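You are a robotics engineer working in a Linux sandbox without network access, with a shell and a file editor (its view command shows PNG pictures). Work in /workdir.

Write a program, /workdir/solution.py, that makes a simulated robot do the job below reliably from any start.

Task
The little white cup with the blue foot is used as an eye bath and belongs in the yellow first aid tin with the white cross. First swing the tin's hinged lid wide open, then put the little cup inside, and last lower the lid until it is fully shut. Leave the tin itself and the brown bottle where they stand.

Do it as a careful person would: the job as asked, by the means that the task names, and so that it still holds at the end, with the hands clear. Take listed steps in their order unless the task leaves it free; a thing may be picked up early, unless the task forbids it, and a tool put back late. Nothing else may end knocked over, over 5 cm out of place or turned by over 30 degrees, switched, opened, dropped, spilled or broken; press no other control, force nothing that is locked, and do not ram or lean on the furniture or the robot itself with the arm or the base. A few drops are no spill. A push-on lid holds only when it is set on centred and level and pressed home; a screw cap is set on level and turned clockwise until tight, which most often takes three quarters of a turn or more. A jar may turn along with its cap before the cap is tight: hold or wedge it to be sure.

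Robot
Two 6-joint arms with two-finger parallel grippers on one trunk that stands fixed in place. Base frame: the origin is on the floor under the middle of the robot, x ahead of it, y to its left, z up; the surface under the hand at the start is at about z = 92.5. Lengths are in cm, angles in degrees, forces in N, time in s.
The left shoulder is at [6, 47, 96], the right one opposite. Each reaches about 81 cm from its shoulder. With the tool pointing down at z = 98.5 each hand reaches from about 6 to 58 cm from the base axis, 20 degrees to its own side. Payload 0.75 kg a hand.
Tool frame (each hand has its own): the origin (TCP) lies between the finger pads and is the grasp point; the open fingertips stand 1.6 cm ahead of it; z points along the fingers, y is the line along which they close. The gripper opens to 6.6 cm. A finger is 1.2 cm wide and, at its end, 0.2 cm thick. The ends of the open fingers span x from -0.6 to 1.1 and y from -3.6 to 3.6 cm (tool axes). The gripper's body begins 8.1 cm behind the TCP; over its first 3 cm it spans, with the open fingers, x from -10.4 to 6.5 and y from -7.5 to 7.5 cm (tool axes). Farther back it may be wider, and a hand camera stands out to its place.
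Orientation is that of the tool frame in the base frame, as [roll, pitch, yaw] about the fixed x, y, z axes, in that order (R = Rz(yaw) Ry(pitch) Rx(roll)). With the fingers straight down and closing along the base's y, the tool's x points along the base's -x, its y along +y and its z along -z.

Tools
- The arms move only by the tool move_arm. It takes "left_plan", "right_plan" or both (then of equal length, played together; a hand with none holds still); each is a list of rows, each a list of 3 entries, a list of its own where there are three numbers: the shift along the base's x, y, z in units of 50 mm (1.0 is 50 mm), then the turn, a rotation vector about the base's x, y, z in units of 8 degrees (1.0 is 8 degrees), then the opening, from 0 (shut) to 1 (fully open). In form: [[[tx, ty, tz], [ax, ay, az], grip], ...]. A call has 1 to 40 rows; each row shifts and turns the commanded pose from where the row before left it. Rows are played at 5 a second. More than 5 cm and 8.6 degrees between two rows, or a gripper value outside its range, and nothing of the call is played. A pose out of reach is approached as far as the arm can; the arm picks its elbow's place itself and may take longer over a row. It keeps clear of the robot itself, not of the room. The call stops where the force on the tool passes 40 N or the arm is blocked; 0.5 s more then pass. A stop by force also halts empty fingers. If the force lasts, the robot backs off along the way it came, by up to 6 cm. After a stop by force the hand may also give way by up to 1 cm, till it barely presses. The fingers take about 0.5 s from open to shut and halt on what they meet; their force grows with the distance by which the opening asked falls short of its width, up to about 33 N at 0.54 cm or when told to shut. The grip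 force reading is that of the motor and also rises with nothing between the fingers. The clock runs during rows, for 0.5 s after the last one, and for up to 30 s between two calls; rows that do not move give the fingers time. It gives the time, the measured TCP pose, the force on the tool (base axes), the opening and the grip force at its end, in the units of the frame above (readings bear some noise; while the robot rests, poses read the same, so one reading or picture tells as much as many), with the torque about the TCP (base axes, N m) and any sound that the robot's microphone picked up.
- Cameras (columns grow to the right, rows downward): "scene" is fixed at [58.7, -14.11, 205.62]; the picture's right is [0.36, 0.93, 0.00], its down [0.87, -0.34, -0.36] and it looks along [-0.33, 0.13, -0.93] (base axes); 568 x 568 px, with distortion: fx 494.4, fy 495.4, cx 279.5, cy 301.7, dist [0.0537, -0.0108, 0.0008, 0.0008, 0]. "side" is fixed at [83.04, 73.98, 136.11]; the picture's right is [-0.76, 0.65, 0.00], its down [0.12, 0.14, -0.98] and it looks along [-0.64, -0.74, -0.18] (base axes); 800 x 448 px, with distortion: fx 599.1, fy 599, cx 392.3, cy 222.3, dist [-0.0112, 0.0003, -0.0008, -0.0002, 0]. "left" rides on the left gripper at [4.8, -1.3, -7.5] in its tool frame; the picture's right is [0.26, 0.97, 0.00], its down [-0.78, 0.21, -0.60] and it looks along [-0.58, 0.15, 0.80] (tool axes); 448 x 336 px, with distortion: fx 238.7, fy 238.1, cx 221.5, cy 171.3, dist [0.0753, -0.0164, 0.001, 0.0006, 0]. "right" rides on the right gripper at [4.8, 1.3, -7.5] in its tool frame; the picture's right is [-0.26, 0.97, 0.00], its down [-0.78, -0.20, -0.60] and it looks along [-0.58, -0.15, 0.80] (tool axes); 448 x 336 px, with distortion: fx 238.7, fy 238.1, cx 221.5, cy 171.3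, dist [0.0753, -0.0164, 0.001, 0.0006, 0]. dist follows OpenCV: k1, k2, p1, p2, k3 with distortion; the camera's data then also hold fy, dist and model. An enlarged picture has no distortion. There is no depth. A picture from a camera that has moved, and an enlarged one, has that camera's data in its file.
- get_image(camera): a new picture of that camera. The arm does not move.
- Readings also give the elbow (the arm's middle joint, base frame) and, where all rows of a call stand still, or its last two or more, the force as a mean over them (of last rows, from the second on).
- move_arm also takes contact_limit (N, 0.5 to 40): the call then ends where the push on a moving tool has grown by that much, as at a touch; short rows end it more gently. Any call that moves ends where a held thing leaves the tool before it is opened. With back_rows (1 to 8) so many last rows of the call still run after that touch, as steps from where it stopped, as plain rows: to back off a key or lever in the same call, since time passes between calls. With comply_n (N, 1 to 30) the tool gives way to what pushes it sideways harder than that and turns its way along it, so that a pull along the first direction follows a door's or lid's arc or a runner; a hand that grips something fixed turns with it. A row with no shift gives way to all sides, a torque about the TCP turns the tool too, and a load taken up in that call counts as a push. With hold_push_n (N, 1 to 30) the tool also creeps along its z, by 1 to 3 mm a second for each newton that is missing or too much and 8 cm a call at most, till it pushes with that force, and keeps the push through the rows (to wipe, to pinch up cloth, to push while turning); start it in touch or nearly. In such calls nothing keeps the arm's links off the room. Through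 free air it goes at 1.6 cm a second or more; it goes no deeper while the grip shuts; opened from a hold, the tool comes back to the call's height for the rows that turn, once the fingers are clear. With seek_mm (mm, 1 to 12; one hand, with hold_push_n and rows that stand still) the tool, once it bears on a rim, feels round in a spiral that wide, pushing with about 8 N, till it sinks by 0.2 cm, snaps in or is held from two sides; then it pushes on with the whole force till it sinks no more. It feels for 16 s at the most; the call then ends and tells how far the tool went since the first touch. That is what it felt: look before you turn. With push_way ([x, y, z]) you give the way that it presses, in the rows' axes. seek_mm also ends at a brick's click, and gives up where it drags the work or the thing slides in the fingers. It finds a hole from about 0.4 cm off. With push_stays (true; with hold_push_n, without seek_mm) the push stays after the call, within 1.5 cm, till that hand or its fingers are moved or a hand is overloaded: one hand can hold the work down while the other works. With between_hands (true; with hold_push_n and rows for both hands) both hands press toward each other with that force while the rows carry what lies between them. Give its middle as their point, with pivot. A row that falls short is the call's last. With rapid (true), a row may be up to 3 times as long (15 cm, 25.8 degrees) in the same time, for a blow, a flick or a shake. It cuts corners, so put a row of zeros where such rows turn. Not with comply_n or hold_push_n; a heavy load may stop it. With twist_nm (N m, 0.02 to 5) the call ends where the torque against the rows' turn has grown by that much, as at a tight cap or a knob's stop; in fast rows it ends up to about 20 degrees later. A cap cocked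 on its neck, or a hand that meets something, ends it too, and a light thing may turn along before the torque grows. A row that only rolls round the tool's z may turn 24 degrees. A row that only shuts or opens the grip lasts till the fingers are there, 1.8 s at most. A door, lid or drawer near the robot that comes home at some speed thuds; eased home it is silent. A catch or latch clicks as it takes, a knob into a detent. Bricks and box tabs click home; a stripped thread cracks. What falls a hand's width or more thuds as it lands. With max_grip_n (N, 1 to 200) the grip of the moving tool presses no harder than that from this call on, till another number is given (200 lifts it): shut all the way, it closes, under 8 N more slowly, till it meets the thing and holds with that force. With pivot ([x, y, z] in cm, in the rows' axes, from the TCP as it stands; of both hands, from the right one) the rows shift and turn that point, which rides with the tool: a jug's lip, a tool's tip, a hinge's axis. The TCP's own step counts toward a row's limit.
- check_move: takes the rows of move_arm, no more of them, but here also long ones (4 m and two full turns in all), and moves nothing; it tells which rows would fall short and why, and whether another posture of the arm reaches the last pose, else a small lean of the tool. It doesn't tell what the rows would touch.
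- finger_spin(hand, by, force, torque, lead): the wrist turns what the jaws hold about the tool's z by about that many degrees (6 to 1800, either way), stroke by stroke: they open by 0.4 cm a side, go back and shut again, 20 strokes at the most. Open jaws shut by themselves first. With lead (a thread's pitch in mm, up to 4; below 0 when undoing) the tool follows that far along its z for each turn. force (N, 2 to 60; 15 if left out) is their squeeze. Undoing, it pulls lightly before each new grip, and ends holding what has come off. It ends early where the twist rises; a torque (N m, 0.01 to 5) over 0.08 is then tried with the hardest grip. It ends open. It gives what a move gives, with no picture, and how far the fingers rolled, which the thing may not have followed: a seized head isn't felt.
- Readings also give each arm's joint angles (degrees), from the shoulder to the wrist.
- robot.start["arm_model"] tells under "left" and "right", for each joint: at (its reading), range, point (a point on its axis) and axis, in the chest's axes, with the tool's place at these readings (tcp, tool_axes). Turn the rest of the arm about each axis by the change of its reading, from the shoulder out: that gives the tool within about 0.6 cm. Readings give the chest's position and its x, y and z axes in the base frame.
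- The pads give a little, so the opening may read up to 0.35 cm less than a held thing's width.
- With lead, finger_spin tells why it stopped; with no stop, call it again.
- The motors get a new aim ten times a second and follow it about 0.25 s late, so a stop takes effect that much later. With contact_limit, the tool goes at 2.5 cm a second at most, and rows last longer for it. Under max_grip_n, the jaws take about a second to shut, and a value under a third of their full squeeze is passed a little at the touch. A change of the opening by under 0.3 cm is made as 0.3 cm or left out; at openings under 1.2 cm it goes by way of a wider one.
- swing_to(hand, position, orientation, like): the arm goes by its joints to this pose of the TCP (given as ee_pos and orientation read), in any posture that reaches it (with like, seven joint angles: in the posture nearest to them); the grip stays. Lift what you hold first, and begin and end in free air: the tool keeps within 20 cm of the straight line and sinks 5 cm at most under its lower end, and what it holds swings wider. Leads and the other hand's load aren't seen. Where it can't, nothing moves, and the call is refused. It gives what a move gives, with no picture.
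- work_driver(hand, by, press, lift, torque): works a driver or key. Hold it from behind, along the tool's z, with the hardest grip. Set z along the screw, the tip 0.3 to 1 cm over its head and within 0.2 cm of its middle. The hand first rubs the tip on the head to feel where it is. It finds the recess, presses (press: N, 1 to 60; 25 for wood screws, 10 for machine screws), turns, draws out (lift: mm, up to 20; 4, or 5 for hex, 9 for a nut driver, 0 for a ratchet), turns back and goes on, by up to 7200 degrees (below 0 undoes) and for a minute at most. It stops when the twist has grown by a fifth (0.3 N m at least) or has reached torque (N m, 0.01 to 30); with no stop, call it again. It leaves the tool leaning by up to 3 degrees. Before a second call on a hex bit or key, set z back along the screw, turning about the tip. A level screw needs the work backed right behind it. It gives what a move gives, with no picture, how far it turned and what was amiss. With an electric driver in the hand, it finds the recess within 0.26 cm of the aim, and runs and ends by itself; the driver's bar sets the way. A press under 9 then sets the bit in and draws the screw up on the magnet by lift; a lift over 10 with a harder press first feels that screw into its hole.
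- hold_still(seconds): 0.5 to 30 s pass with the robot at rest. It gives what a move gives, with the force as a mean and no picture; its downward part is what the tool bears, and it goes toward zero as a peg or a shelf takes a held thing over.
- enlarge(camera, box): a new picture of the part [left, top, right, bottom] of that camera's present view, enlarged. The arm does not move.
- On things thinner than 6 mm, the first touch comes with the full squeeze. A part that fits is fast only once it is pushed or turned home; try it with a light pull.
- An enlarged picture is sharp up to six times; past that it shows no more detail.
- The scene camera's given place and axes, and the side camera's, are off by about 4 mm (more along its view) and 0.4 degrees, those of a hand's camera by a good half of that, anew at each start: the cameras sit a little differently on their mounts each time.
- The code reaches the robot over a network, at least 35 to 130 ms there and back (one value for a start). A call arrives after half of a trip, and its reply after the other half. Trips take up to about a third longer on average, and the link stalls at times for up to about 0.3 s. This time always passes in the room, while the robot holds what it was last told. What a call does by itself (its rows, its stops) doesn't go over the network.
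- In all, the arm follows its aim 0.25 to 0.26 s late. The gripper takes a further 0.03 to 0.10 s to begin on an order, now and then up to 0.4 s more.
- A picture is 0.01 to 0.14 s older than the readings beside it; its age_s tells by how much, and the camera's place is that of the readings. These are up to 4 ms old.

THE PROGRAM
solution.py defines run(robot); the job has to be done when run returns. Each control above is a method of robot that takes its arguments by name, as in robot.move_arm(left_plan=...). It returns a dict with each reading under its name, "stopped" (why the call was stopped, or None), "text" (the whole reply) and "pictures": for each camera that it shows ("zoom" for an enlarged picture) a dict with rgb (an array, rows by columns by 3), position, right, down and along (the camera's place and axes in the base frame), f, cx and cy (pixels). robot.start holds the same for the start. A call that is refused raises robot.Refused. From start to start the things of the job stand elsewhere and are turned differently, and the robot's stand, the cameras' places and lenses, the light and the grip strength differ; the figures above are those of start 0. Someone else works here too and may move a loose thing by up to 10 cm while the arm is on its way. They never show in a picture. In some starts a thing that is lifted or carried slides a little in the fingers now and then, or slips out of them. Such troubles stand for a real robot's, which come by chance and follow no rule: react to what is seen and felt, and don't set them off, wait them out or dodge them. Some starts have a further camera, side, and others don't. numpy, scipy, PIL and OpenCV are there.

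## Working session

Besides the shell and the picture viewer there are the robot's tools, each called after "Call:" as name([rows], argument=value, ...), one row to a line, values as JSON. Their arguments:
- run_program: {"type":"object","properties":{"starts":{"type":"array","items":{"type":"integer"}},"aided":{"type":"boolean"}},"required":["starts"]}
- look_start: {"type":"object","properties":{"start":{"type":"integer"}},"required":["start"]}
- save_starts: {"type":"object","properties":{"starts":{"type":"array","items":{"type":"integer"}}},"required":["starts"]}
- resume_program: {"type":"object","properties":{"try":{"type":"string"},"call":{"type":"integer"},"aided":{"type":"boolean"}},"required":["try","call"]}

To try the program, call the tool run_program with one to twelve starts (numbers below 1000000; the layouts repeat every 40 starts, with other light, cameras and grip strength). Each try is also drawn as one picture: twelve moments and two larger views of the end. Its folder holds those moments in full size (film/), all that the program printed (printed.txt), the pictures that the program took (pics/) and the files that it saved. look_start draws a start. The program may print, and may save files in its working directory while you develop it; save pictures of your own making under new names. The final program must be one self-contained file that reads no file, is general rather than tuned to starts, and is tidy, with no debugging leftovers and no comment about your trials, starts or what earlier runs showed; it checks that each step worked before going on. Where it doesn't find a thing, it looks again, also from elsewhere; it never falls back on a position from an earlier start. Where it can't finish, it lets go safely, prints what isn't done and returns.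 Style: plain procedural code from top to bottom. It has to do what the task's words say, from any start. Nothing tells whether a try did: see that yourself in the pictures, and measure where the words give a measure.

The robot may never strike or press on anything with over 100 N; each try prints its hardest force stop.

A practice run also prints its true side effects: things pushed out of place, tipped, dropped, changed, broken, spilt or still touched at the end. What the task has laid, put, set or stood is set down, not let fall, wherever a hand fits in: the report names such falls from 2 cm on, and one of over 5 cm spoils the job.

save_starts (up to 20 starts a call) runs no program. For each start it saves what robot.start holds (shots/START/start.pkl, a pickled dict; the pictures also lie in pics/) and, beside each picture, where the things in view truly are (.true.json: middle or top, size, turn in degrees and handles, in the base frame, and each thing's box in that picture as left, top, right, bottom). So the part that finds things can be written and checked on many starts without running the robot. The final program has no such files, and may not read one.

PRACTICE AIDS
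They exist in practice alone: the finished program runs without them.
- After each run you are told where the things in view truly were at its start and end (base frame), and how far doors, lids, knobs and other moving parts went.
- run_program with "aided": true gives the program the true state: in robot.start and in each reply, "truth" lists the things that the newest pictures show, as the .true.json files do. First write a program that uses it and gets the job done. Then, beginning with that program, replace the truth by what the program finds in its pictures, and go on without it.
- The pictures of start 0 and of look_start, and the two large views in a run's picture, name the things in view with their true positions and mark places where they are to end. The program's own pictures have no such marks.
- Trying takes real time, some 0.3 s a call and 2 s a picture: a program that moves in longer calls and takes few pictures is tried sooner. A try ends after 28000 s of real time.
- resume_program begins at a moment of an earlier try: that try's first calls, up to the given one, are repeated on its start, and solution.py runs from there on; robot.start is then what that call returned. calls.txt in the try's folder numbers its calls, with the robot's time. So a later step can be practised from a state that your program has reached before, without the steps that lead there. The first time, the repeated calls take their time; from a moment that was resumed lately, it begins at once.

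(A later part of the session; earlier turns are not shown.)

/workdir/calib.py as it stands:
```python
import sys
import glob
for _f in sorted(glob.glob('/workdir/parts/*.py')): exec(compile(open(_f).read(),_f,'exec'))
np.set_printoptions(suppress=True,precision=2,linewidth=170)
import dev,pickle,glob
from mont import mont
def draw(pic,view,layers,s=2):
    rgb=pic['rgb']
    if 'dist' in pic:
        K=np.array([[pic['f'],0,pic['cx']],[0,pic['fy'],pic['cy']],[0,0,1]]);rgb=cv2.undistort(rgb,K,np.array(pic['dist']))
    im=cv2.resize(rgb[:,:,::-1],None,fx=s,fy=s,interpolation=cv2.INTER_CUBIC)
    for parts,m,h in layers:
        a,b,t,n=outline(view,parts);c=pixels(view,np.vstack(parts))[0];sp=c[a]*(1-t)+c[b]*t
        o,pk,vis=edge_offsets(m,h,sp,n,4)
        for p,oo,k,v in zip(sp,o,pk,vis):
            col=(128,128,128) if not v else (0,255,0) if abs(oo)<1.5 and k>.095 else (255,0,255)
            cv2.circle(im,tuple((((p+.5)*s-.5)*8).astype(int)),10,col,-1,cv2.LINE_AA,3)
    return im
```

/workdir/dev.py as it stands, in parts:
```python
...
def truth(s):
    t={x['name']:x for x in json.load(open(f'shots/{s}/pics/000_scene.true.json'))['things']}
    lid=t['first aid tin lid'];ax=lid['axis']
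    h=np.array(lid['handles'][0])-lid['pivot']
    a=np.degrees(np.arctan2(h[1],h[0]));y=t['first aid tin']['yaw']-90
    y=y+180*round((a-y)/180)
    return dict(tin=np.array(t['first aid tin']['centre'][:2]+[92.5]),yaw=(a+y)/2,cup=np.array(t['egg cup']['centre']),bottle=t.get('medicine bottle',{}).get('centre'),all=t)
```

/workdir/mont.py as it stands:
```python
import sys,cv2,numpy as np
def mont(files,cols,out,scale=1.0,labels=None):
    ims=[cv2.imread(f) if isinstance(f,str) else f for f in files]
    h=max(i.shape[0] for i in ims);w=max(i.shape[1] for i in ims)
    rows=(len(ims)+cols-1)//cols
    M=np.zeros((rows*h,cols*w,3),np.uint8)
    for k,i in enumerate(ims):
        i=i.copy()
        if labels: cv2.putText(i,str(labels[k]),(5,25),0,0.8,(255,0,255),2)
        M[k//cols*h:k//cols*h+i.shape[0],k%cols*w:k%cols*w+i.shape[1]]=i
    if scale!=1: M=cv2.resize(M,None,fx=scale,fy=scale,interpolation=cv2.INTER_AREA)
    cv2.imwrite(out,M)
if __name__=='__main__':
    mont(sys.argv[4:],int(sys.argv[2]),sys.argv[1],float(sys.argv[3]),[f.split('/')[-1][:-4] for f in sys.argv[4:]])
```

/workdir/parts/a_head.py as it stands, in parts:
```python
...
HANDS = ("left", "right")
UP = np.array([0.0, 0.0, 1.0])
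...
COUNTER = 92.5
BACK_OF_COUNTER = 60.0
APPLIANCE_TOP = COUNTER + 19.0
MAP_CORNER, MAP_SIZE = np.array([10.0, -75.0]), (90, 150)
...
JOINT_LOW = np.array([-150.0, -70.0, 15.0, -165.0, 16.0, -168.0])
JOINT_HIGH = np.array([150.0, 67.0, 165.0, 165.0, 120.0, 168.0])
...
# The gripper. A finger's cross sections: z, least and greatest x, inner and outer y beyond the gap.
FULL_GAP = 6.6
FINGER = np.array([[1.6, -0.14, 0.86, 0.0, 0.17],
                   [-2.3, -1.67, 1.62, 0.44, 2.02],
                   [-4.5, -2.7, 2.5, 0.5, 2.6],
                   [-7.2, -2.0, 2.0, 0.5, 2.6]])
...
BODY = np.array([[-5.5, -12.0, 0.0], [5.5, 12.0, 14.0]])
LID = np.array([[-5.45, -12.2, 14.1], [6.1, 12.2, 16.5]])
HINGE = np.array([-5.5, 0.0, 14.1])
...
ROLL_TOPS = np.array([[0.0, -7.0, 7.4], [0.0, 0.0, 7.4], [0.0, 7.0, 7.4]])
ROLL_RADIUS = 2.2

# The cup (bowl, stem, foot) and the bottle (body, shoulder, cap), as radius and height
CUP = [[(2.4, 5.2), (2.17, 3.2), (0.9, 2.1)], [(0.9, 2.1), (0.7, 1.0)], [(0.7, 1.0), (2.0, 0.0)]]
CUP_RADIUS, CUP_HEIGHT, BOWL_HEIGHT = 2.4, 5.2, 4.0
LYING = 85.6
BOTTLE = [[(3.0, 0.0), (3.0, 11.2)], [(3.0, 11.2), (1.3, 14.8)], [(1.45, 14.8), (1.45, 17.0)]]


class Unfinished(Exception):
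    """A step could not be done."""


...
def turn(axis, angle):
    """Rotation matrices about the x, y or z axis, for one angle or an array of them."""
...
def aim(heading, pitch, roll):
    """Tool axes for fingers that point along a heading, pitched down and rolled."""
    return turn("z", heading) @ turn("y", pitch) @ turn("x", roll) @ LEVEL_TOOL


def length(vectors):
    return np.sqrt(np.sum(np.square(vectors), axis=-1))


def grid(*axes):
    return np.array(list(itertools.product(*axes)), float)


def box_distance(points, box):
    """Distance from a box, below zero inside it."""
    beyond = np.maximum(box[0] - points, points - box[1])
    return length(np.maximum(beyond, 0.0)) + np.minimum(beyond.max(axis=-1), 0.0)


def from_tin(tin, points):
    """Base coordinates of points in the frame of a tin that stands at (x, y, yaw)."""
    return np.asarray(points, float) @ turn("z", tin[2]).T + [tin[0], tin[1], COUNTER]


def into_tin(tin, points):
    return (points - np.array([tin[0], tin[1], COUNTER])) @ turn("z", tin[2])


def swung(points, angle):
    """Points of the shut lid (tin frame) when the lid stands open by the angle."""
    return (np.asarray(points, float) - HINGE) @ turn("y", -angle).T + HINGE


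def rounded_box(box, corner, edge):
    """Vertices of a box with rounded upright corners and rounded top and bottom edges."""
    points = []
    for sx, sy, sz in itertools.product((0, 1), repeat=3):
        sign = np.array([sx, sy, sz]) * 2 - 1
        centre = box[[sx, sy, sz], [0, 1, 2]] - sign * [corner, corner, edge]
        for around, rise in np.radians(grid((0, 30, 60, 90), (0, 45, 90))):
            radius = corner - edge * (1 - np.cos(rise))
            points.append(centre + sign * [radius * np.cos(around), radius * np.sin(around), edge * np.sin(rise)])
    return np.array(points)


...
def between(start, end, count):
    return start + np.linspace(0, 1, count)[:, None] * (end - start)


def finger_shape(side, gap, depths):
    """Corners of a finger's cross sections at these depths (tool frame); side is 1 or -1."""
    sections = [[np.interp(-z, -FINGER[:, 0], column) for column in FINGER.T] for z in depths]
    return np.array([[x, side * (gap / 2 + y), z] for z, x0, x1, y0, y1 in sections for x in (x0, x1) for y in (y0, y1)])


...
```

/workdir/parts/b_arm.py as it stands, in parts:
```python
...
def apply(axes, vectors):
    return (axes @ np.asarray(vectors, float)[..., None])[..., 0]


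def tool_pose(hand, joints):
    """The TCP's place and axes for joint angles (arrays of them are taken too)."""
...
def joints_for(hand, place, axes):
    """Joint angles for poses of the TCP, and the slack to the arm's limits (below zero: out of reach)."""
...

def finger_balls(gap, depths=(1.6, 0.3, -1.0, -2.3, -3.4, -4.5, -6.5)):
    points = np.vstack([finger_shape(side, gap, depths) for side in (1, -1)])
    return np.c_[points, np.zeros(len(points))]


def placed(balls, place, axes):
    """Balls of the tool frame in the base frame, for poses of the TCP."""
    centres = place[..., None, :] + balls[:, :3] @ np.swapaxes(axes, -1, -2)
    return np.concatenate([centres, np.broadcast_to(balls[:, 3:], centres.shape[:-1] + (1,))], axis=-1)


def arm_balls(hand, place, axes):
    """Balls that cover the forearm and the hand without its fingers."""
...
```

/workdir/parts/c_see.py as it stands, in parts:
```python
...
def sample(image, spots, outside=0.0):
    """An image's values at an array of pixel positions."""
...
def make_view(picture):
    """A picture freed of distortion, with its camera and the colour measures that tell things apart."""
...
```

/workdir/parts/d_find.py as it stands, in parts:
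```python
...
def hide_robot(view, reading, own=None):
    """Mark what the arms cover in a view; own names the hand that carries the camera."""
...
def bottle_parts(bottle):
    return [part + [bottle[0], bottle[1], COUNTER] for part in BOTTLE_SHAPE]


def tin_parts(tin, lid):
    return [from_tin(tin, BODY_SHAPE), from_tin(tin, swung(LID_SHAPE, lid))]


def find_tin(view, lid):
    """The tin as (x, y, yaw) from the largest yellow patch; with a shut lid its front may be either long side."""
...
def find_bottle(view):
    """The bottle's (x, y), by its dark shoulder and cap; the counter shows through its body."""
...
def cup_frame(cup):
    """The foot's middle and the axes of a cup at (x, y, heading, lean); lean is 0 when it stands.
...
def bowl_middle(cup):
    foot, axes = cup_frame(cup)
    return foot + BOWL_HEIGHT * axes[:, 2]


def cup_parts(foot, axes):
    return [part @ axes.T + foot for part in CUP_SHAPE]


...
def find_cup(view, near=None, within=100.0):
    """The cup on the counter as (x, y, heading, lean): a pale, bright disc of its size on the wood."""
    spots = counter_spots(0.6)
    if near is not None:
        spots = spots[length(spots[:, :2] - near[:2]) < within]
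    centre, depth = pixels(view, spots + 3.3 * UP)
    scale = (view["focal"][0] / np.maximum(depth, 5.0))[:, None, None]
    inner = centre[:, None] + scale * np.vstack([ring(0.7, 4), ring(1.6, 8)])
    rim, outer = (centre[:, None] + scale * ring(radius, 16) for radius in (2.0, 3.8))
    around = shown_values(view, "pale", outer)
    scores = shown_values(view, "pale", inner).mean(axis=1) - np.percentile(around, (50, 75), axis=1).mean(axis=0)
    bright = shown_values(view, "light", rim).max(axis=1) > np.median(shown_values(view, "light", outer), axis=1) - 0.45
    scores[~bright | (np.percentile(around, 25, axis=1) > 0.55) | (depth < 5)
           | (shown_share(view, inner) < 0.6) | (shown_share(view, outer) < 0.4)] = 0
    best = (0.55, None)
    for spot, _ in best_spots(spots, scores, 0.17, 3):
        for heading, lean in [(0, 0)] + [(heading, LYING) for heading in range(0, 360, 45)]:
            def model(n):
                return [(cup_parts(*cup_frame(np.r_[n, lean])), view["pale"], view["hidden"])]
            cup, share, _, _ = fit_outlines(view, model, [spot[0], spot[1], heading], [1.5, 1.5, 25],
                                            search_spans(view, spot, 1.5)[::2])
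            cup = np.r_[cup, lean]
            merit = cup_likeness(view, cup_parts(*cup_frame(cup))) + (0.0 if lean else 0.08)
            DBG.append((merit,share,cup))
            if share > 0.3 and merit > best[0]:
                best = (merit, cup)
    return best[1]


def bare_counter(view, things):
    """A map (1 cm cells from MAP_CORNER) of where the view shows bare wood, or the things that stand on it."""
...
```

```bash
cd /workdir; sed -i '/DBG.append/d' parts/d_find.py; sed -i 's/best = (0.55, None)/best = (0.6, None)/' parts/d_find.py
python3 - <<'EOF'
s=open('parts/a_head.py').read()
old=s[s.index('def swung'):s.index('def rounded_box')]
new='''def swung(points, angle):
    """Points of the shut lid (tin frame) when the lid stands open by the angle."""
    x, y, z = np.moveaxis(np.asarray(points, float) - HINGE, -1, 0)
    cos, sin = np.cos(np.radians(angle)), np.sin(np.radians(angle))
    return np.stack(np.broadcast_arrays(x * cos - z * sin, y, x * sin + z * cos), axis=-1) + HINGE


'''
s=s.replace(old,new)
s=s.replace('''LID = np.array''','''HOLLOW = np.array([[-5.3, -11.8, 7.4], [5.3, 11.8, 99.0]])
LID = np.array''')
s=s.replace('''ROLL_RADIUS = 2.2
''','''ROLL_RADIUS = 2.2
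WIDE_OPEN = 96.0
''')
s=s.replace('''FULL_GAP = 6.6
''','''FULL_GAP, LOOSE_GAP = 6.6, 5.7
GRIP_POINT = np.array([0.35, 0.0, 0.6])
''')
s=s.replace("CUP_RADIUS, CUP_HEIGHT, BOWL_HEIGHT = 2.4, 5.2, 4.0","CUP_RADIUS, CUP_HEIGHT, BOWL_HEIGHT = 2.4, 5.2, 4.3")
s=s.replace('''[(1.45, 14.8), (1.45, 17.0)]]
''','''[(1.45, 14.8), (1.45, 17.0)]]
BOTTLE_RADIUS, BOTTLE_HEIGHT = 3.0, 17.0
''')
open('parts/a_head.py','w').write(s)
s=open('parts/b_arm.py').read()
s=s.replace('''def finger_balls(gap, depths=(1.6, 0.3, -1.0, -2.3, -3.4, -4.5, -6.5)):
    points = np.vstack([finger_shape(side, gap, depths) for side in (1, -1)])
    return np.c_[points, np.zeros(len(points))]
''','''def finger_balls(gap, pusher=0):
    """Points on the fingers, as balls of no size; the end of the finger on the pusher's side is left out."""
    depths = np.array([1.6, 0.3, -1.0, -1.7, -2.3, -3.0, -3.7, -4.5, -5.5, -6.5])
    points = np.vstack([finger_shape(side, gap, depths[2:] if side == pusher else depths) for side in (1, -1)])
    return np.c_[points, np.zeros(len(points))]
''')
open('parts/b_arm.py','w').write(s)
EOF
cat > parts/e_plan.py <<'EOF'
# ---------------------------------------------------------------- choosing poses and paths

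def cylinder_distance(points, aside, top):
    """Distance from an upright thing, given the distance beside it and the height of its top."""
    above = points[..., 2] - top
    return np.hypot(np.maximum(aside, 0), np.maximum(above, 0)) + np.minimum(np.maximum(aside, above), 0)


def clearance(room, balls, lid):
    """The least distance of balls from the counter and the things on it, and from its cluttered back."""
    centres = balls[..., :3]
    distances = [centres[..., 2] - COUNTER]
    if room["tin"] is not None:
        local = into_tin(room["tin"], centres)
        distances += [np.maximum(box_distance(local, BODY), -box_distance(local, HOLLOW)),
                      box_distance(swung(local, -np.asarray(lid)[..., None]), LID)]
    for name, radius, height in (("bottle", BOTTLE_RADIUS + 0.5, BOTTLE_HEIGHT), ("cup", CUP_RADIUS + 1, CUP_HEIGHT)):
        if room[name] is not None:
            distances.append(cylinder_distance(centres, length(centres[..., :2] - room[name][:2]) - radius, COUNTER + height))
    aside = sample(room["clutter"], (centres[..., :2] - MAP_CORNER)[..., ::-1], 20.0)
    return ((np.min(distances, axis=0) - balls[..., 3]).min(axis=-1),
            (cylinder_distance(centres, aside, APPLIANCE_TOP) - balls[..., 3]).min(axis=-1))


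def tightness(margin, wanted):
    """No cost for the wanted margin or more, and a steeply rising one for less."""
    return np.maximum(wanted / np.maximum(margin, 0.1) - 1, 0) + 20 * np.maximum(0.1 - margin, 0)


def pose_risks(room, hand, places, axes, lid, tips, tip_room):
    """For poses of the TCP, a cost for the nearness of the arm's limits and of things to the arm and its tips."""
    arm, arm_back = clearance(room, arm_balls(hand, places, axes), lid)
    tip, tip_back = clearance(room, placed(tips, places, axes), lid)
    return (tightness(joints_for(hand, places, axes)[1], 3.5) + tightness(arm, 3.0) + tightness(tip, tip_room)
            + 0.5 * np.maximum(3.0 - np.minimum(arm_back, tip_back), 0))


def path_risks(room, hand, places, axes, lid, tips, tip_room):
    """The worst risk along each of many short paths; infinite for those that the arm can't follow."""
    axes = np.broadcast_to(axes, places.shape + (3,))
    joints, slack = joints_for(hand, places, axes)
    able = np.flatnonzero((slack.min(axis=1) > 0.2) & (np.abs(np.diff(joints, axis=1)).max(axis=(1, 2)) < 70))
    risks = np.full(len(places), np.inf)
    for first in range(0, len(able), 300):
        some = able[first:first + 300]
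        risks[some] = pose_risks(room, hand, places[some], axes[some], lid, tips, tip_room).max(axis=1)
    return risks


def plan_travel(room, hand, start, goal, tips):
    """Poses from one set of joint angles to another, raised on the way as far as the things in between need."""
    paths = []
    for early, shoulder, elbow, level in grid((0, 0.15, 0.33), (0, -5, -10, -17, -26), (-10, 0, 10, 20), (0, 1)):
        detour = np.array([0, shoulder, elbow, 0, -level * (shoulder + elbow), 0])
        first, second = (np.clip(start + share * (goal - start) + detour, JOINT_LOW + 4, JOINT_HIGH - 4)
                         for share in (early, 1 - early))
        paths.append(np.vstack([between(start, first, 8), between(first, second, 24), between(second, goal, 8)]))
    places, axes = tool_pose(hand, np.array(paths))
    risks = pose_risks(room, hand, places, axes, room["lid"], tips, 3.0)
    best = np.argmin(risks.max(axis=1) + 3 * risks.mean(axis=1) + 0.02 * length(np.diff(places, axis=1)).sum(axis=1))
    if risks[best].max() > max(TOO_RISKY, risks[best, 0] + 1, risks[best, -1] + 1):
        raise Unfinished("there is no free way for the " + hand + " arm")
    return list(zip(places[best], axes[best]))


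def cheapest(options, what):
    """The rest of the option with the least cost, which comes first in each."""
    cost, *rest = min(options, key=lambda option: option[0])
    DBG.append(cost)
    if cost > TOO_RISKY:
        raise Unfinished("no arm can safely reach " + what)
    return rest


def plan_look(room, cameras, point, toward, distance):
    """A hand and its pose for a look at a point from about that direction and distance."""
    axes = aim(*grid(np.arange(-120, 121, 15), np.arange(0, 91, 15), np.arange(-180, 180, 45)).T)
    options = []
    for hand, (mount, along) in cameras.items():
        places = point - axes @ (mount + distance * along)
        costs = (path_risks(room, hand, np.stack([places, places - UP], axis=1), axes[:, None], room["lid"],
                            finger_balls(FULL_GAP), 5.0) + 10 * (1 + axes @ along @ toward))
        best = costs.argmin()
        options.append((costs[best], hand, places[best], axes[best]))
    return cheapest(options, "a place to look from")


def fingertip(side):
    return np.array([FINGER[0, 1:3].mean(), side * FULL_GAP / 2, FINGER[0, 0]])


def lifting_path(across):
    """The way of a fingertip (tin frame) up the front wall, under the lid's lip and round the hinge."""
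    wall = BODY[1, 0]
    climb = [[wall + 6.0, across, 12.5], [wall + 2.5, across, 10.5], [wall + 0.7, across, 11.5], [wall, across, 13.2]]
    angles = np.r_[0.0, 7.0, 14.0, np.linspace(24, WIDE_OPEN, 9)]
    radii = np.interp(angles, (0, 14, 34), (wall - HINGE[0], wall - HINGE[0] - 0.2, 9.7))
    arc = swung(HINGE + np.c_[radii, np.full(len(radii), across), np.zeros(len(radii))], angles)
    return np.vstack([climb, arc, arc[-1] + [5.0, 0.0, 1.0]]), np.r_[np.zeros(len(climb)), angles, WIDE_OPEN]


def lifting_tip(tin, axes, side):
    """The corner of the lower fingertip (tool frame) that is nearest to the tin's front wall."""
    toward_wall = np.sign(-axes[..., 0] @ turn("z", tin[2])[:, 0])
    return fingertip(side) + toward_wall[..., None] * [np.diff(FINGER[0, 1:3])[0] / 2, 0.0, 0.0]


def plan_opening(room, cameras):
    """The hand, its axes, the side of its lower finger and the place along the lip for lifting the lid."""
    tin, options = room["tin"], []
    slant, pitch, lean = grid(np.arange(-80, 81, 10), (0, 8, 16, 24, 32), (-15, 0, 15)).T
    for hand, side, across in itertools.product(HANDS, (1, -1), (-10.5, -9.0, -6.0, -3.0, 0.0, 3.0, 6.0, 9.0, 10.5)):
        axes = aim(tin[2] + 180 + slant, pitch, lean - 90 * side)
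        tips = lifting_tip(tin, axes, side)
        path, lids = lifting_path(across)
        some = [0, 1, 3, 6, 8, 10, 12, 14, -2, -1]
        places = from_tin(tin, path[some]) - apply(axes, tips)[:, None]
        camera_out = apply(axes, cameras[hand][0] - tips) @ turn("z", tin[2])[:, 0]
        costs = (path_risks(room, hand, places, axes[:, None], lids[some], finger_balls(FULL_GAP, side), 0.7)
                 + (slant / 70) ** 4 + ((pitch - 8) / 18) ** 2 + (lean / 30) ** 2 + (across / 11) ** 6
                 + 0.5 * np.maximum(6 - camera_out, 0))
        options.append((costs.min(), hand, axes[costs.argmin()], side, across))
    return cheapest(options, "the lip of the lid")


def shutting_path(across, lid):
    """The way of a fingertip (tin frame) to the outside of the lid and round the hinge with it."""
    angles = np.r_[lid, lid, np.linspace(lid, 0, 10)]
    points = np.tile([HINGE[0] + 9.0, across, LID[1, 2]], (len(angles), 1))
    points[:2] += [[5.5, 0.0, 2.0], [0.0, 0.0, 2.0]]
    arc = swung(points, angles)
    return np.vstack([arc, arc[-1] + 5 * UP]), np.r_[angles, 0.0]


def plan_shutting(room):
    """The hand, its axes, the side of the pushing finger and the place along the lid for lowering it."""
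    options = []
    heading, pitch, roll = grid(np.arange(-135, 136, 15), np.arange(20, 91, 10), np.arange(-180, 180, 30)).T
    axes = aim(heading, pitch, roll)
    for hand, side, across in itertools.product(HANDS, (1, -1), (-9.5, -5.0, 0.0, 5.0, 9.5)):
        path, lids = shutting_path(across, room["lid"])
        some = [0, 1, 2, 5, 8, -2, -1]
        places = from_tin(room["tin"], path[some]) - (axes @ fingertip(side))[:, None]
        costs = (path_risks(room, hand, places, axes[:, None], lids[some], finger_balls(FULL_GAP, side), 1.0)
                 + 0.3 * (across / 9.5) ** 2 + 0.3 * (roll / 180) ** 2 + 0.3 * (1 + axes[:, 2, 2]))
        options.append((costs.min(), hand, axes[costs.argmin()], side, across))
    return cheapest(options, "the back of the lid")


HOLDS = grid(np.arange(-180, 180, 10), np.arange(40, 91, 7.14), (-15, 0, 15, 165, 180, 195))
HOLD_AXES = aim(*HOLDS.T)


def pick_risks(room, hand, point):
    """The risk of each hold for coming to a cup whose bowl is at the point, and for rising from there."""
    grasp = point - HOLD_AXES @ GRIP_POINT
    back = HOLD_AXES[..., 2]
    places = np.stack([grasp - 7 * back, grasp - 3 * back, grasp, grasp + 5 * UP], axis=1)
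    return (path_risks(dict(room, cup=None), hand, places, HOLD_AXES[:, None], room["lid"], finger_balls(FULL_GAP), 1.2)
            + 15 * HOLD_AXES[:, 2, 1] ** 2 + 1.5 * (1 + HOLD_AXES[:, 2, 2]))


def lowering_path(point, hold, raised):
    """Places and axes from above the tin down to where the bowl is at the point; up there the hand is flatter."""
    heights = np.array([9.0, 6.0, 3.0, 0.0])
    axes = aim(hold[..., :1], hold[..., 1:2] - raised * heights / heights[0], hold[..., 2:])
    return point + heights[:, None] * UP - axes @ GRIP_POINT, axes


def seats(height, lying):
    """Where the bowl may come to rest (tin frame): over a roll, or for a lying cup over the groove between two."""
    return ((ROLL_TOPS[1:] + ROLL_TOPS[:-1]) / 2 if lying else ROLL_TOPS) + height * UP


def put_risks(room, hand, places_in_tin):
    """The least risk of each hold for setting the cup into the tin, with its seat and how far it is raised."""
    ways = [(seat + [shift, 0, 0], raised) for seat in places_in_tin for shift in (0.0, 0.6) for raised in (0.0, 15.0)]
    risks = np.array([path_risks(dict(room, cup=None), hand, *lowering_path(from_tin(room["tin"], seat), HOLDS, raised),
                                 room["lid"], finger_balls(LOOSE_GAP), 1.5) + abs(seat[0]) + raised / 50
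                      for seat, raised in ways])
    return risks.min(axis=0), [ways[k] for k in risks.argmin(axis=0)]


def tilt_costs(ups):
    """The cost of the cup's tilt in each hold, when it stood level in a hand whose up was this (tool frame)."""
    tilt = np.degrees(np.arccos(np.clip(ups @ HOLD_AXES[:, 2].T, -1, 1)))
    return np.where(tilt < 16, (tilt / 9) ** 2, np.inf)


def plan_carrying(room):
    """The hand and axes to pick the cup with, and a spot to leave it at for the other hand, if that is needed."""
    cup = room["cup"]
    bowl, cup_axes = bowl_middle(cup), cup_frame(cup)[1]
    height = bowl[2] - COUNTER
    tilts = tilt_costs(HOLD_AXES[:, 2])
    crooked = 100 * (HOLD_AXES[..., 1] @ cup_axes[:, 2]) ** 2 if cup[3] else 0.0
    picks = {hand: pick_risks(room, hand, bowl) + crooked for hand in HANDS}
    puts = {hand: (tilts + put_risks(room, hand, seats(height, cup[3]))[0]).min(axis=1) for hand in HANDS}
    options = [(np.min(picks[hand] + puts[hand]), hand, HOLD_AXES[np.argmin(picks[hand] + puts[hand])], None) for hand in HANDS]
    if min(option[0] for option in options) > RELAY_COST:
        for spot in room["free spots"]:
            if box_distance(into_tin(room["tin"], spot), BODY) > 6 and length(spot[:2] - bowl[:2]) > 6:
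                there = {hand: pick_risks(room, hand, spot + height * UP) for hand in HANDS}
                onward = min(np.min(there[hand] + puts[hand]) for hand in HANDS)
                for hand in HANDS:
                    costs = picks[hand] + (tilts + there[hand]).min(axis=1)
                    options.append((costs.min() + onward + RELAY_COST, hand, HOLD_AXES[costs.argmin()], spot))
    return cheapest(options, "the cup and the tin")


EOF
python3 - <<'EOF'
s=open('/workdir/parts/a_head.py').read()
s=s.replace('''

class Unfinished''','''
# Costs of plans: from here on the cup is handed over by way of the counter, or a plan is refused
RELAY_COST, TOO_RISKY = 3.0, 25.0


class Unfinished''')
open('/workdir/parts/a_head.py','w').write(s)
s=open('/workdir/parts/d_find.py').read()
s=s.rstrip('\n')+'''


def counter_maps(bare):
    """The distance of each cell from what may stand at the back of the counter, and spots with free wood around."""
    x, y = np.indices(MAP_SIZE) + MAP_CORNER[:, None, None]
    clutter = (bare == 0) & (x >= BACK_OF_COUNTER) & (y <= y[bare > 0].max(initial=0.0))
    apart, inside, free = (cv2.distanceTransform(mask.astype(np.uint8), cv2.DIST_L2, 5) for mask in (~clutter, clutter, bare))
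    spots = (free > 7) & (x % 5 == 0) & (y % 6 == 0) & (x < BACK_OF_COUNTER) & (np.abs(y) < 25)
    return {"clutter": apart - inside, "free spots": np.c_[x[spots], y[spots], np.full(spots.sum(), COUNTER)]}


'''
open('/workdir/parts/d_find.py','w').write(s)
EOF
sed -i 's/^import glob$/import glob\nDBG=[]/' calib.py
cat > t_find.py <<'EOF'
from calib import *
W={}
for s in range(60):
    d=pickle.load(open(f'shots/{s}/start.pkl','rb'));t=dev.truth(s)
    v=make_view(d['pictures']['scene']);hide_robot(v,d)
    tin=find_tin(v,0);cup=find_cup(v);b=find_bottle(v)
    bare=bare_counter(v,tin_parts(tin,0)+(cup_parts(*cup_frame(cup)) if cup is not None else [])+(bottle_parts(b) if b is not None else []))
    W[s]=dict(tin=np.r_[t['tin'][:2],t['yaw']],cup=np.r_[t['cup'][:2],0,0],bottle=b,bare=bare)
pickle.dump(W,open('worlds.pkl','wb'))
EOF
cat > t_plan.py <<'EOF'
from calib import *
import calib,time
W=pickle.load(open('worlds.pkl','rb'))
CAMS={'left':(np.array([4.8,-1.3,-7.5]),np.array([-.58,.15,.8])),'right':(np.array([4.8,1.3,-7.5]),np.array([-.58,-.15,.8]))}
def hpr(A,yaw=0):
    z=A[:,2];h=np.degrees(np.arctan2(z[1],z[0]));p=np.degrees(np.arcsin(-z[2]))
    M=aim(h,p,0).T@A;r=np.degrees(np.arctan2(M[1,0],M[0,0]))
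    return f"{(h-yaw+180)%360-180:4.0f} {p:2.0f} {r:4.0f}"
if __name__=='__main__':
  for s in map(int,sys.argv[2:]) if sys.argv[2:] else range(40):
    room=dict(W[s],lid=0.,**counter_maps(W[s]['bare']));o=f"{s:2d} tin {room['tin'].round(0)} "
    for w in sys.argv[1]:
        t0=time.time()
        try:
            if w=='o':
                h,A,side,ac=plan_opening(dict(room,lid=0.),CAMS);o+=f"| open {h[0]} {hpr(A,room['tin'][2]+180)} y{ac:5.1f}"
            if w=='c':
                h,A,spot=plan_carrying(dict(room,lid=WIDE_OPEN));o+=f"| cup {room['cup'][:2].round(0)} {h[0]} {hpr(A)} {spot}"
            if w=='s':
                h,A,side,ac=plan_shutting(dict(room,lid=WIDE_OPEN,cup=None));o+=f"| shut {h[0]} {hpr(A,room['tin'][2]+180)} y{ac:5.1f}"
        except Unfinished as e: o+='| FAIL '+w
        o+=f" c={calib.DBG[-1]:.1f} {time.time()-t0:.0f}s "
    print(o,flush=True)
EOF
python3 t_find.py; python3 - <<'EOF'
from calib import *
rng=np.random.default_rng(0);q=rng.uniform(JOINT_LOW*[.5,1,1,1,1,1]+[0,30,10,0,0,0],JOINT_HIGH*[.5,1,.7,1,1,1],(1000,6))
p,A=tool_pose('left',q);print(np.percentile(np.abs(joints_for('left',p,A)[0]-q).max(1),[50,90,100]))
EOF
(python3 t_plan.py os $(seq 0 19) > v/p1.txt &  python3 t_plan.py os $(seq 20 39) > v/p2.txt; wait; cat v/p1.txt v/p2.txt)
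```

```text
[  0.     0.   336.53]
 0 tin [34. 10. 17.] | open l   50 -0  105 y  6.0 c=0.7 1s | shut l  148 60   60 y  5.0 c=0.2 4s 
 1 tin [  56.   13. -124.] | open l  -30  8   90 y -6.0 c=0.3 1s | shut l -131 40    0 y -9.5 c=0.9 1s 
 2 tin [ 40.  14. -42.] | open r  -50 -0 -105 y -9.0 c=1.1 0s | shut l  162 50  -90 y  0.0 c=0.1 3s 
 3 tin [  38.   18. -151.] | open l  -10  8   90 y  0.0 c=0.0 1s | shut l -119 50  -30 y -5.0 c=0.5 2s 
 4 tin [ 42.   6. -59.] | open r  -40 -0 -105 y -6.0 c=1.2 0s | shut l -166 40   -0 y -9.5 c=0.6 2s 
 5 tin [43.  6. -7.] | open r  -80 24  -75 y-10.5 c=5.0 0s | shut l  157 50   60 y  5.0 c=0.3 2s 
 6 tin [56. 22. 33.] | open l   70  8  105 y 10.5 c=3.5 0s | shut l  132 50   30 y  9.5 c=0.4 2s 
 7 tin [ 41.   1. -84.] | open r    0 -0 -105 y -9.0 c=0.7 0s | shut l -156 50  -30 y -9.5 c=0.6 2s 
 8 tin [53.  3. -5.] | FAIL o c=inf 0s | shut l  155 40   -0 y  9.5 c=0.6 1s 
 9 tin [ 52.   7. -71.] | open r  -80  8  -90 y-10.5 c=2.5 0s | shut l -169 40    0 y -9.5 c=0.6 1s 
10 tin [ 40.   6. -50.] | open r  -40 -0 -105 y -9.0 c=0.9 0s | shut l -160 40   -0 y -9.5 c=0.6 2s 
11 tin [ 43.  13. 112.] | open l    0  8  -90 y  0.0 c=0.0 1s | shut r  158 40  150 y  9.5 c=0.9 1s 
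12 tin [  51.    0. -100.] | open r  -10  8   90 y -3.0 c=0.2 0s | shut l -170 40   -0 y -9.5 c=0.6 1s 
13 tin [40.  4. 35.] | open l   40 -0  105 y  6.0 c=0.7 1s | shut l  130 50   30 y  9.5 c=0.4 2s 
14 tin [59. 13. 27.] | open l   70 -0  105 y 10.5 c=2.8 0s | shut l  138 50   30 y  9.5 c=0.5 1s 
15 tin [53. 26. 89.] | open l   10  8  -90 y  6.0 c=0.0 1s | shut l  121 40    0 y  9.5 c=1.2 1s 
16 tin [ 34.  17. -22.] | open r  -70 -0 -105 y-10.5 c=2.8 0s | shut l -158 60  -60 y  0.0 c=0.1 4s 
17 tin [ 43.  -3. -18.] | open r  -70 -0 -105 y-10.5 c=3.0 0s | shut r -132 50  -30 y -5.0 c=0.4 2s 
18 tin [ 57.   7. -64.] | open r  -40 -0 -105 y-10.5 c=1.9 0s | shut l -176 40    0 y -9.5 c=0.9 0s 
19 tin [  47.   13. -179.] | open l    0  8   90 y  0.0 c=0.0 1s | shut l  -91 20 -180 y -9.5 c=7.1 1s 
20 tin [ 41.  15. -94.] | open l  -60 -0 -105 y -6.0 c=1.6 0s | shut l -161 50  -90 y  0.0 c=0.1 3s 
21 tin [  42.   -1. -143.] | open r  -10  8  -90 y  0.0 c=0.0 1s | shut l -142 30 -120 y -9.5 c=0.9 1s 
22 tin [ 44.  -8. -54.] | open r  -50 -0 -105 y -6.0 c=0.9 1s | shut r -141 30 -120 y -9.5 c=0.9 1s 
23 tin [60. 22. 13.] | FAIL o c=inf 0s | shut l  152 50   30 y  9.5 c=0.6 1s 
24 tin [  53.   24. -173.] | open l    0  8   90 y  0.0 c=0.0 1s | shut l  -82 20  150 y -9.5 c=7.2 1s 
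25 tin [40.  2. 64.] | open l    0  8  -90 y  3.0 c=0.0 1s | shut r  176 40   -0 y  9.5 c=0.9 1s 
26 tin [  47.   13. -112.] | open l  -50 -0 -105 y -6.0 c=1.0 1s | shut l -128 50  -30 y -5.0 c=0.2 2s 
27 tin [  39.    7. -156.] | open l  -10  8   90 y  0.0 c=0.0 1s | shut l -129 40   -0 y -9.5 c=1.0 2s 
28 tin [ 36.   9. 176.] | open l    0  8   90 y  0.0 c=0.0 1s | shut l -101 30  150 y -9.5 c=2.7 1s 
29 tin [ 60.   8. 135.] | open l   20 -0   90 y  9.0 c=0.9 0s | shut r   75 20 -150 y  9.5 c=13.1 0s 
30 tin [48. -0. 58.] | open l   30 -0  -90 y  9.0 c=0.6 0s | shut r  152 30  -30 y  9.5 c=1.1 1s 
31 tin [  53.   13. -100.] | open l  -60 -0 -105 y -6.0 c=1.6 0s | shut l -125 50  -30 y -5.0 c=0.3 1s 
32 tin [ 50.   4. 116.] | open l    0  8  -90 y -3.0 c=0.0 1s | shut r  154 40    0 y  9.5 c=0.6 1s 
33 tin [ 54.   2. -32.] | open r  -70 -0 -105 y-10.5 c=3.7 0s | shut r -148 30 -120 y -9.5 c=1.2 1s 
34 tin [ 50.   6. -92.] | open r  -10  8   90 y -9.0 c=0.6 0s | shut l -148 50  -30 y -9.5 c=0.4 1s 
35 tin [50.  4. 21.] | open l   60 -0  105 y  9.0 c=2.1 0s | shut l  129 50   30 y  9.5 c=0.4 1s 
36 tin [ 38.  -8. 158.] | open r   10  8  -90 y  0.0 c=0.0 1s | shut r  127 40    0 y  9.5 c=1.0 1s 
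37 tin [52. 10. 89.] | open l    0  8  -90 y  3.0 c=0.0 1s | shut r  136 30  120 y  9.5 c=1.4 1s 
38 tin [ 49.   2. 144.] | open l   10  8   90 y  0.0 c=0.0 1s | shut r  111 40   -0 y  9.5 c=1.7 0s 
39 tin [43. -0. 46.] | open l   20  8  -90 y  6.0 c=0.0 0s | shut r -166 40   60 y -9.5 c=1.2 2s 
```

```bash
cd /workdir; python3 - <<'EOF'
s=open('parts/e_plan.py').read()
old=s[s.index('def lifting_path'):s.index('def lifting_tip')]
new='''def lifting_path(tin, axes, across):
    """The way of a fingertip up the front wall, under the lip, round the hinge and away, with the lid's angles."""
    wall = BODY[1, 0]
    climb = [[wall + 2.0, across, 12.0], [wall + 1.5, across, 10.5], [wall + 0.7, across, 11.5], [wall, across, 13.2]]
    angles = np.r_[0.0, 7.0, 14.0, np.linspace(24, WIDE_OPEN, 9)]
    radii = np.interp(angles, (0, 14, 34), (wall - HINGE[0], wall - HINGE[0] - 0.2, 9.7))
    arc = swung(HINGE + np.c_[radii, np.full(len(radii), across), np.zeros(len(radii))], angles)
    points = from_tin(tin, np.vstack([climb, arc, arc[-1] + [2.5, 0.0, 0.0]]))
    back = np.r_[5.5, 1.0, np.zeros(len(points) - 3), 4.0]
    return points - back[:, None] * axes[..., None, :, 2], np.r_[np.zeros(len(climb)), angles, WIDE_OPEN]


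'''
s=s.replace(old,new)
s=s.replace('''        path, lids = lifting_path(across)
        some = [0, 1, 3, 6, 8, 10, 12, 14, -2, -1]
        places = from_tin(tin, path[some]) - apply(axes, tips)[:, None]
''','''        path, lids = lifting_path(tin, axes, across)
        some = [0, 1, 3, 6, 8, 10, 12, 14, -2, -1]
        places = path[:, some] - apply(axes, tips)[:, None]
''')
old=s[s.index('def shutting_path'):s.index('HOLDS =')]
new='''def shutting_path(room, hold, side, across, steps):
    """Places and axes that bring a fingertip behind the lid, lower it and rise again, with the lid's angles.

    A hold is a heading, a pitch and a roll; a flat hand gets steeper as the lid comes down.
    """
    lids = np.r_[room["lid"], room["lid"], np.linspace(room["lid"], 0, steps), 0.0]
    pitch = hold[..., 1:2] + np.maximum(45 - hold[..., 1:2], 0) * (1 - lids / room["lid"])
    axes = aim(hold[..., :1], pitch, hold[..., 2:])
    points = np.tile([HINGE[0] + 9.3, across, LID[1, 2]], (len(lids), 1))
    points[[0, 1, -1]] += [[1.5, 0.0, 2.0], [0.0, 0.0, 1.6], [0.0, 0.0, 2.0]]
    back = np.r_[4.0, np.zeros(steps + 1), 4.0]
    return from_tin(room["tin"], swung(points, lids)) - axes @ fingertip(side) - back[:, None] * axes[..., 2], axes, lids


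def plan_shutting(room):
    """The hand, its hold, the side of the pushing finger and the place along the lid for lowering it."""
    options = []
    holds = grid(np.arange(-135, 136, 15), np.arange(5, 86, 10), np.arange(-180, 180, 30))
    for hand, side, across in itertools.product(HANDS, (1, -1), (-10.0, -5.0, 0.0, 5.0, 10.0)):
        costs = (path_risks(room, hand, *shutting_path(room, holds, side, across, 4), finger_balls(FULL_GAP, side), 1.0)
                 + 0.3 * (across / 10) ** 2 + 0.3 * (holds[:, 2] / 180) ** 2 + 0.5 * (1 - holds[:, 1] / 90) ** 2)
        options.append((costs.min(), hand, holds[costs.argmin()], side, across))
    return cheapest(options, "the back of the lid")


'''
s=s.replace(old,new)
open('parts/e_plan.py','w').write(s)
s=open('t_plan.py').read()
s=s.replace("""{h[0]} {hpr(A,room['tin'][2]+180)} y{ac:5.1f}"
        except""","""{h[0]} {hpr(aim(*A),room['tin'][2]+180)} y{ac:5.1f}"
        except""")
open('t_plan.py','w').write(s)
EOF
(python3 t_plan.py osc $(seq 0 19) > v/p1.txt &  python3 t_plan.py osc $(seq 20 39) > v/p2.txt; wait; cat v/p1.txt v/p2.txt)
```

```text
 0 tin [34. 10. 17.] | open l   40 -0 -105 y -3.0 c=0.9 1s | shut l  148 55   60 y  0.0 c=0.2 4s | cup [52. -8.] r   20 40   -0 [55.   0.  92.5] c=9.0 9s 
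 1 tin [  56.   13. -124.] | open l  -30  8   90 y -6.0 c=0.3 0s | shut l -146 25    0 y-10.0 c=0.6 1s | cup [49. -6.] l  -50 47  -15 None c=6.8 3s 
 2 tin [ 40.  14. -42.] | open r  -40 -0 -105 y -9.0 c=1.1 0s | shut l -168 55  -60 y  0.0 c=0.1 3s | cup [ 34. -15.] r  -40 47    0 None c=15.2 6s 
 3 tin [  38.   18. -151.] | open l  -10  8   90 y  0.0 c=0.0 1s | shut l -119 55  -30 y -5.0 c=0.5 3s | cup [ 42. -11.] r  -10 83  180 [35.  -6.  92.5] c=4.2 8s 
 4 tin [ 42.   6. -59.] | open r  -40 -0 -105 y -6.0 c=0.9 1s | shut l  179 45  -90 y  0.0 c=0.4 2s | cup [ 37. -26.] r  -60 47  -15 None c=6.7 6s 
 5 tin [43.  6. -7.] | open r  -70 24  -75 y-10.5 c=4.1 0s | shut l  142 55   30 y  5.0 c=0.2 3s | cup [ 30. -31.] r  -70 47   15 None c=13.3 6s 
 6 tin [56. 22. 33.] | open l   60  8  105 y 10.5 c=2.4 0s | shut l  132 55   30 y 10.0 c=0.4 2s | cup [ 40. -11.] l  -60 47    0 None c=13.2 7s 
 7 tin [ 41.   1. -84.] | open r  -10 -0 -105 y -9.0 c=0.7 1s | shut l -171 45  -90 y -5.0 c=0.5 3s | cup [ 38. -27.] r  -10 54   15 None c=2.1 2s 
 8 tin [53.  3. -5.] | FAIL o c=106.5 0s | shut l  140 35    0 y 10.0 c=0.5 1s | cup [ 37. -19.] r  -50 40  -15 None c=21.2 6s 
 9 tin [ 52.   7. -71.] | open r  -70 -0  -90 y-10.5 c=2.4 0s | shut l -169 35   -0 y-10.0 c=0.5 1s | cup [ 40. -16.] r  -40 40    0 None c=14.5 3s 
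10 tin [ 40.   6. -50.] | open r  -40 -0 -105 y -9.0 c=0.9 0s | shut l  155 45  -90 y  0.0 c=0.4 2s | cup [ 47. -13.] r   20 47  -15 None c=7.8 6s 
11 tin [ 43.  13. 112.] | open l    0  8  -90 y  0.0 c=0.0 1s | shut r  158 35  120 y 10.0 c=0.6 2s | cup [ 46. -14.] r  -30 40 -165 None c=20.9 4s 
12 tin [  51.    0. -100.] | open r  -10  8   90 y -3.0 c=0.2 0s | shut l -170 35   -0 y-10.0 c=0.5 1s | cup [ 58. -30.] r  -50 47  -15 None c=5.0 2s 
13 tin [40.  4. 35.] | open l   40 -0  105 y  3.0 c=0.6 1s | shut l  130 55   30 y 10.0 c=0.4 2s | cup [ 33. -15.] l  -40 40   15 None c=6.3 5s 
14 tin [59. 13. 27.] | open l   60 -0  105 y  9.0 c=2.4 0s | shut l  153 35    0 y 10.0 c=0.5 1s | cup [ 63. -11.] r   20 40   -0 [ 35.  -12.   92.5] c=17.6 9s 
15 tin [53. 26. 89.] | open l   10  8  -90 y  6.0 c=0.0 1s | shut l  121 15    0 y 10.0 c=0.6 2s | cup [40. -8.] l  -60 54   15 None c=1.9 2s 
16 tin [ 34.  17. -22.] | open r  -70 -0  -90 y-10.5 c=2.7 0s | shut l  157 65   60 y  0.0 c=0.1 4s | cup [ 32. -14.] l  -30 40  180 [55.  24.  92.5] c=6.9 10s 
17 tin [ 43.  -3. -18.] | open r  -60 -0 -105 y -6.0 c=1.9 0s | shut r -132 55  -30 y -5.0 c=0.2 3s | cup [ 48. -32.] r  -80 61  -15 None c=10.0 4s 
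18 tin [ 57.   7. -64.] | open r  -40 -0 -105 y-10.5 c=1.7 0s | shut l -161 35 -120 y-10.0 c=0.6 1s | cup [ 61. -17.] r  -20 40    0 None c=14.7 9s 
19 tin [  47.   13. -179.] | open l    0  8   90 y  0.0 c=0.0 1s | shut l  -91 15  150 y-10.0 c=1.4 1s | cup [52. -9.] r   20 61    0 [40.  -6.  92.5] c=5.8 2s 
20 tin [ 41.  15. -94.] | open r    0 -0   75 y -9.0 c=1.6 0s | shut l -161 55  -60 y  0.0 c=0.1 3s | cup [ 34. -24.] r -180 76    0 [40.  -6.  92.5] c=6.7 6s 
21 tin [  42.   -1. -143.] | open r  -10  8  -90 y  0.0 c=0.0 1s | shut l -142 35   -0 y-10.0 c=0.5 2s | cup [ 37. -27.] r  -50 61    0 None c=1.4 2s 
22 tin [ 44.  -8. -54.] | open r  -40 -0 -105 y -6.0 c=1.3 1s | shut r -126 25    0 y-10.0 c=0.6 2s | cup [ 38. -35.] r  -70 69  165 None c=1.7 2s 
23 tin [60. 22. 13.] | open l   80 -0  105 y 10.5 c=13.1 0s | shut l  152 45  -90 y  5.0 c=0.5 1s | cup [ 46. -10.] l  -60 40 -165 None c=17.4 5s 
24 tin [  53.   24. -173.] | open l    0  8   90 y  0.0 c=0.0 1s | shut l  -82 15  -30 y-10.0 c=1.8 2s | cup [47.  2.] l  -20 61   -0 None c=1.8 2s 
25 tin [40.  2. 64.] | open l    0  8  -90 y  3.0 c=0.0 1s | shut r  176 35    0 y 10.0 c=0.5 2s | FAIL c c=71.5 7s 
26 tin [  47.   13. -112.] | open l  -40 -0 -105 y -6.0 c=0.8 1s | shut l -128 55  -30 y -5.0 c=0.2 2s | cup [ 35. -27.] r -180 76    0 [40.  -6.  92.5] c=6.5 6s 
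27 tin [  39.    7. -156.] | open l  -10  8   90 y  0.0 c=0.0 1s | shut l -129 25   -0 y-10.0 c=0.6 2s | cup [ 48. -20.] r  -30 54   15 None c=2.6 3s 
28 tin [ 36.   9. 176.] | open l    0  8   90 y  0.0 c=0.0 2s | shut r  109  5    0 y 10.0 c=0.9 3s | cup [ 48. -15.] r    0 54   15 None c=4.8 7s 
29 tin [ 60.   8. 135.] | open l   20 -0   90 y  9.0 c=0.9 0s | shut r  105  5  150 y 10.0 c=2.7 0s | cup [ 46. -14.] r  -30 69    0 [45.  -6.  92.5] c=9.0 3s 
30 tin [48. -0. 58.] | open l   20  8  -90 y  9.0 c=0.4 0s | shut l  122 15    0 y 10.0 c=0.6 1s | cup [ 40. -30.] r  -50 83  180 [ 35.  -12.   92.5] c=13.7 5s 
31 tin [  53.   13. -100.] | open l  -50 -0 -105 y -6.0 c=1.4 0s | shut l -125 55  -30 y -5.0 c=0.2 2s | cup [ 49. -23.] r  -50 83   -0 [35.  -6.  92.5] c=14.2 7s 
32 tin [ 50.   4. 116.] | open l    0  8  -90 y -3.0 c=0.0 1s | shut r  139 35   -0 y 10.0 c=0.5 1s | cup [ 62. -20.] r  -10 54 -165 None c=19.0 3s 
33 tin [ 54.   2. -32.] | open r  -70 -0 -105 y-10.5 c=3.1 0s | shut r -133 35    0 y-10.0 c=0.5 1s | cup [ 51. -31.] r  -70 47    0 None c=15.5 6s 
34 tin [ 50.   6. -92.] | open r  -10  8   90 y -9.0 c=0.6 0s | shut l -148 45  -90 y -5.0 c=0.5 1s | cup [ 45. -16.] r  -40 47 -165 None c=13.8 4s 
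35 tin [50.  4. 21.] | open l   60 -0  105 y  6.0 c=1.9 0s | shut l  129 55   30 y 10.0 c=0.4 1s | cup [ 32. -24.] r -180 90    0 [ 35.  -12.   92.5] c=16.2 7s 
36 tin [ 38.  -8. 158.] | open r   10  8  -90 y  0.0 c=0.0 1s | shut r  127 25    0 y 10.0 c=0.6 2s | cup [ 43. -33.] r   10 69 -165 None c=1.0 3s 
37 tin [52. 10. 89.] | open l    0  8  -90 y  3.0 c=0.0 1s | shut l  106  5    0 y 10.0 c=1.0 1s | cup [ 39. -12.] l  -50 47   15 None c=3.8 7s 
38 tin [ 49.   2. 144.] | open l   10  8   90 y  0.0 c=0.0 1s | shut r  126 25   -0 y 10.0 c=0.6 1s | cup [ 47. -28.] r  -40 47    0 None c=11.8 3s 
39 tin [43. -0. 46.] | open l   20  8  -90 y  6.0 c=0.0 1s | shut l  134 25    0 y 10.0 c=0.6 2s | cup [ 38. -32.] r -180 90    0 [ 35.  -18.   92.5] c=20.1 9s 
```

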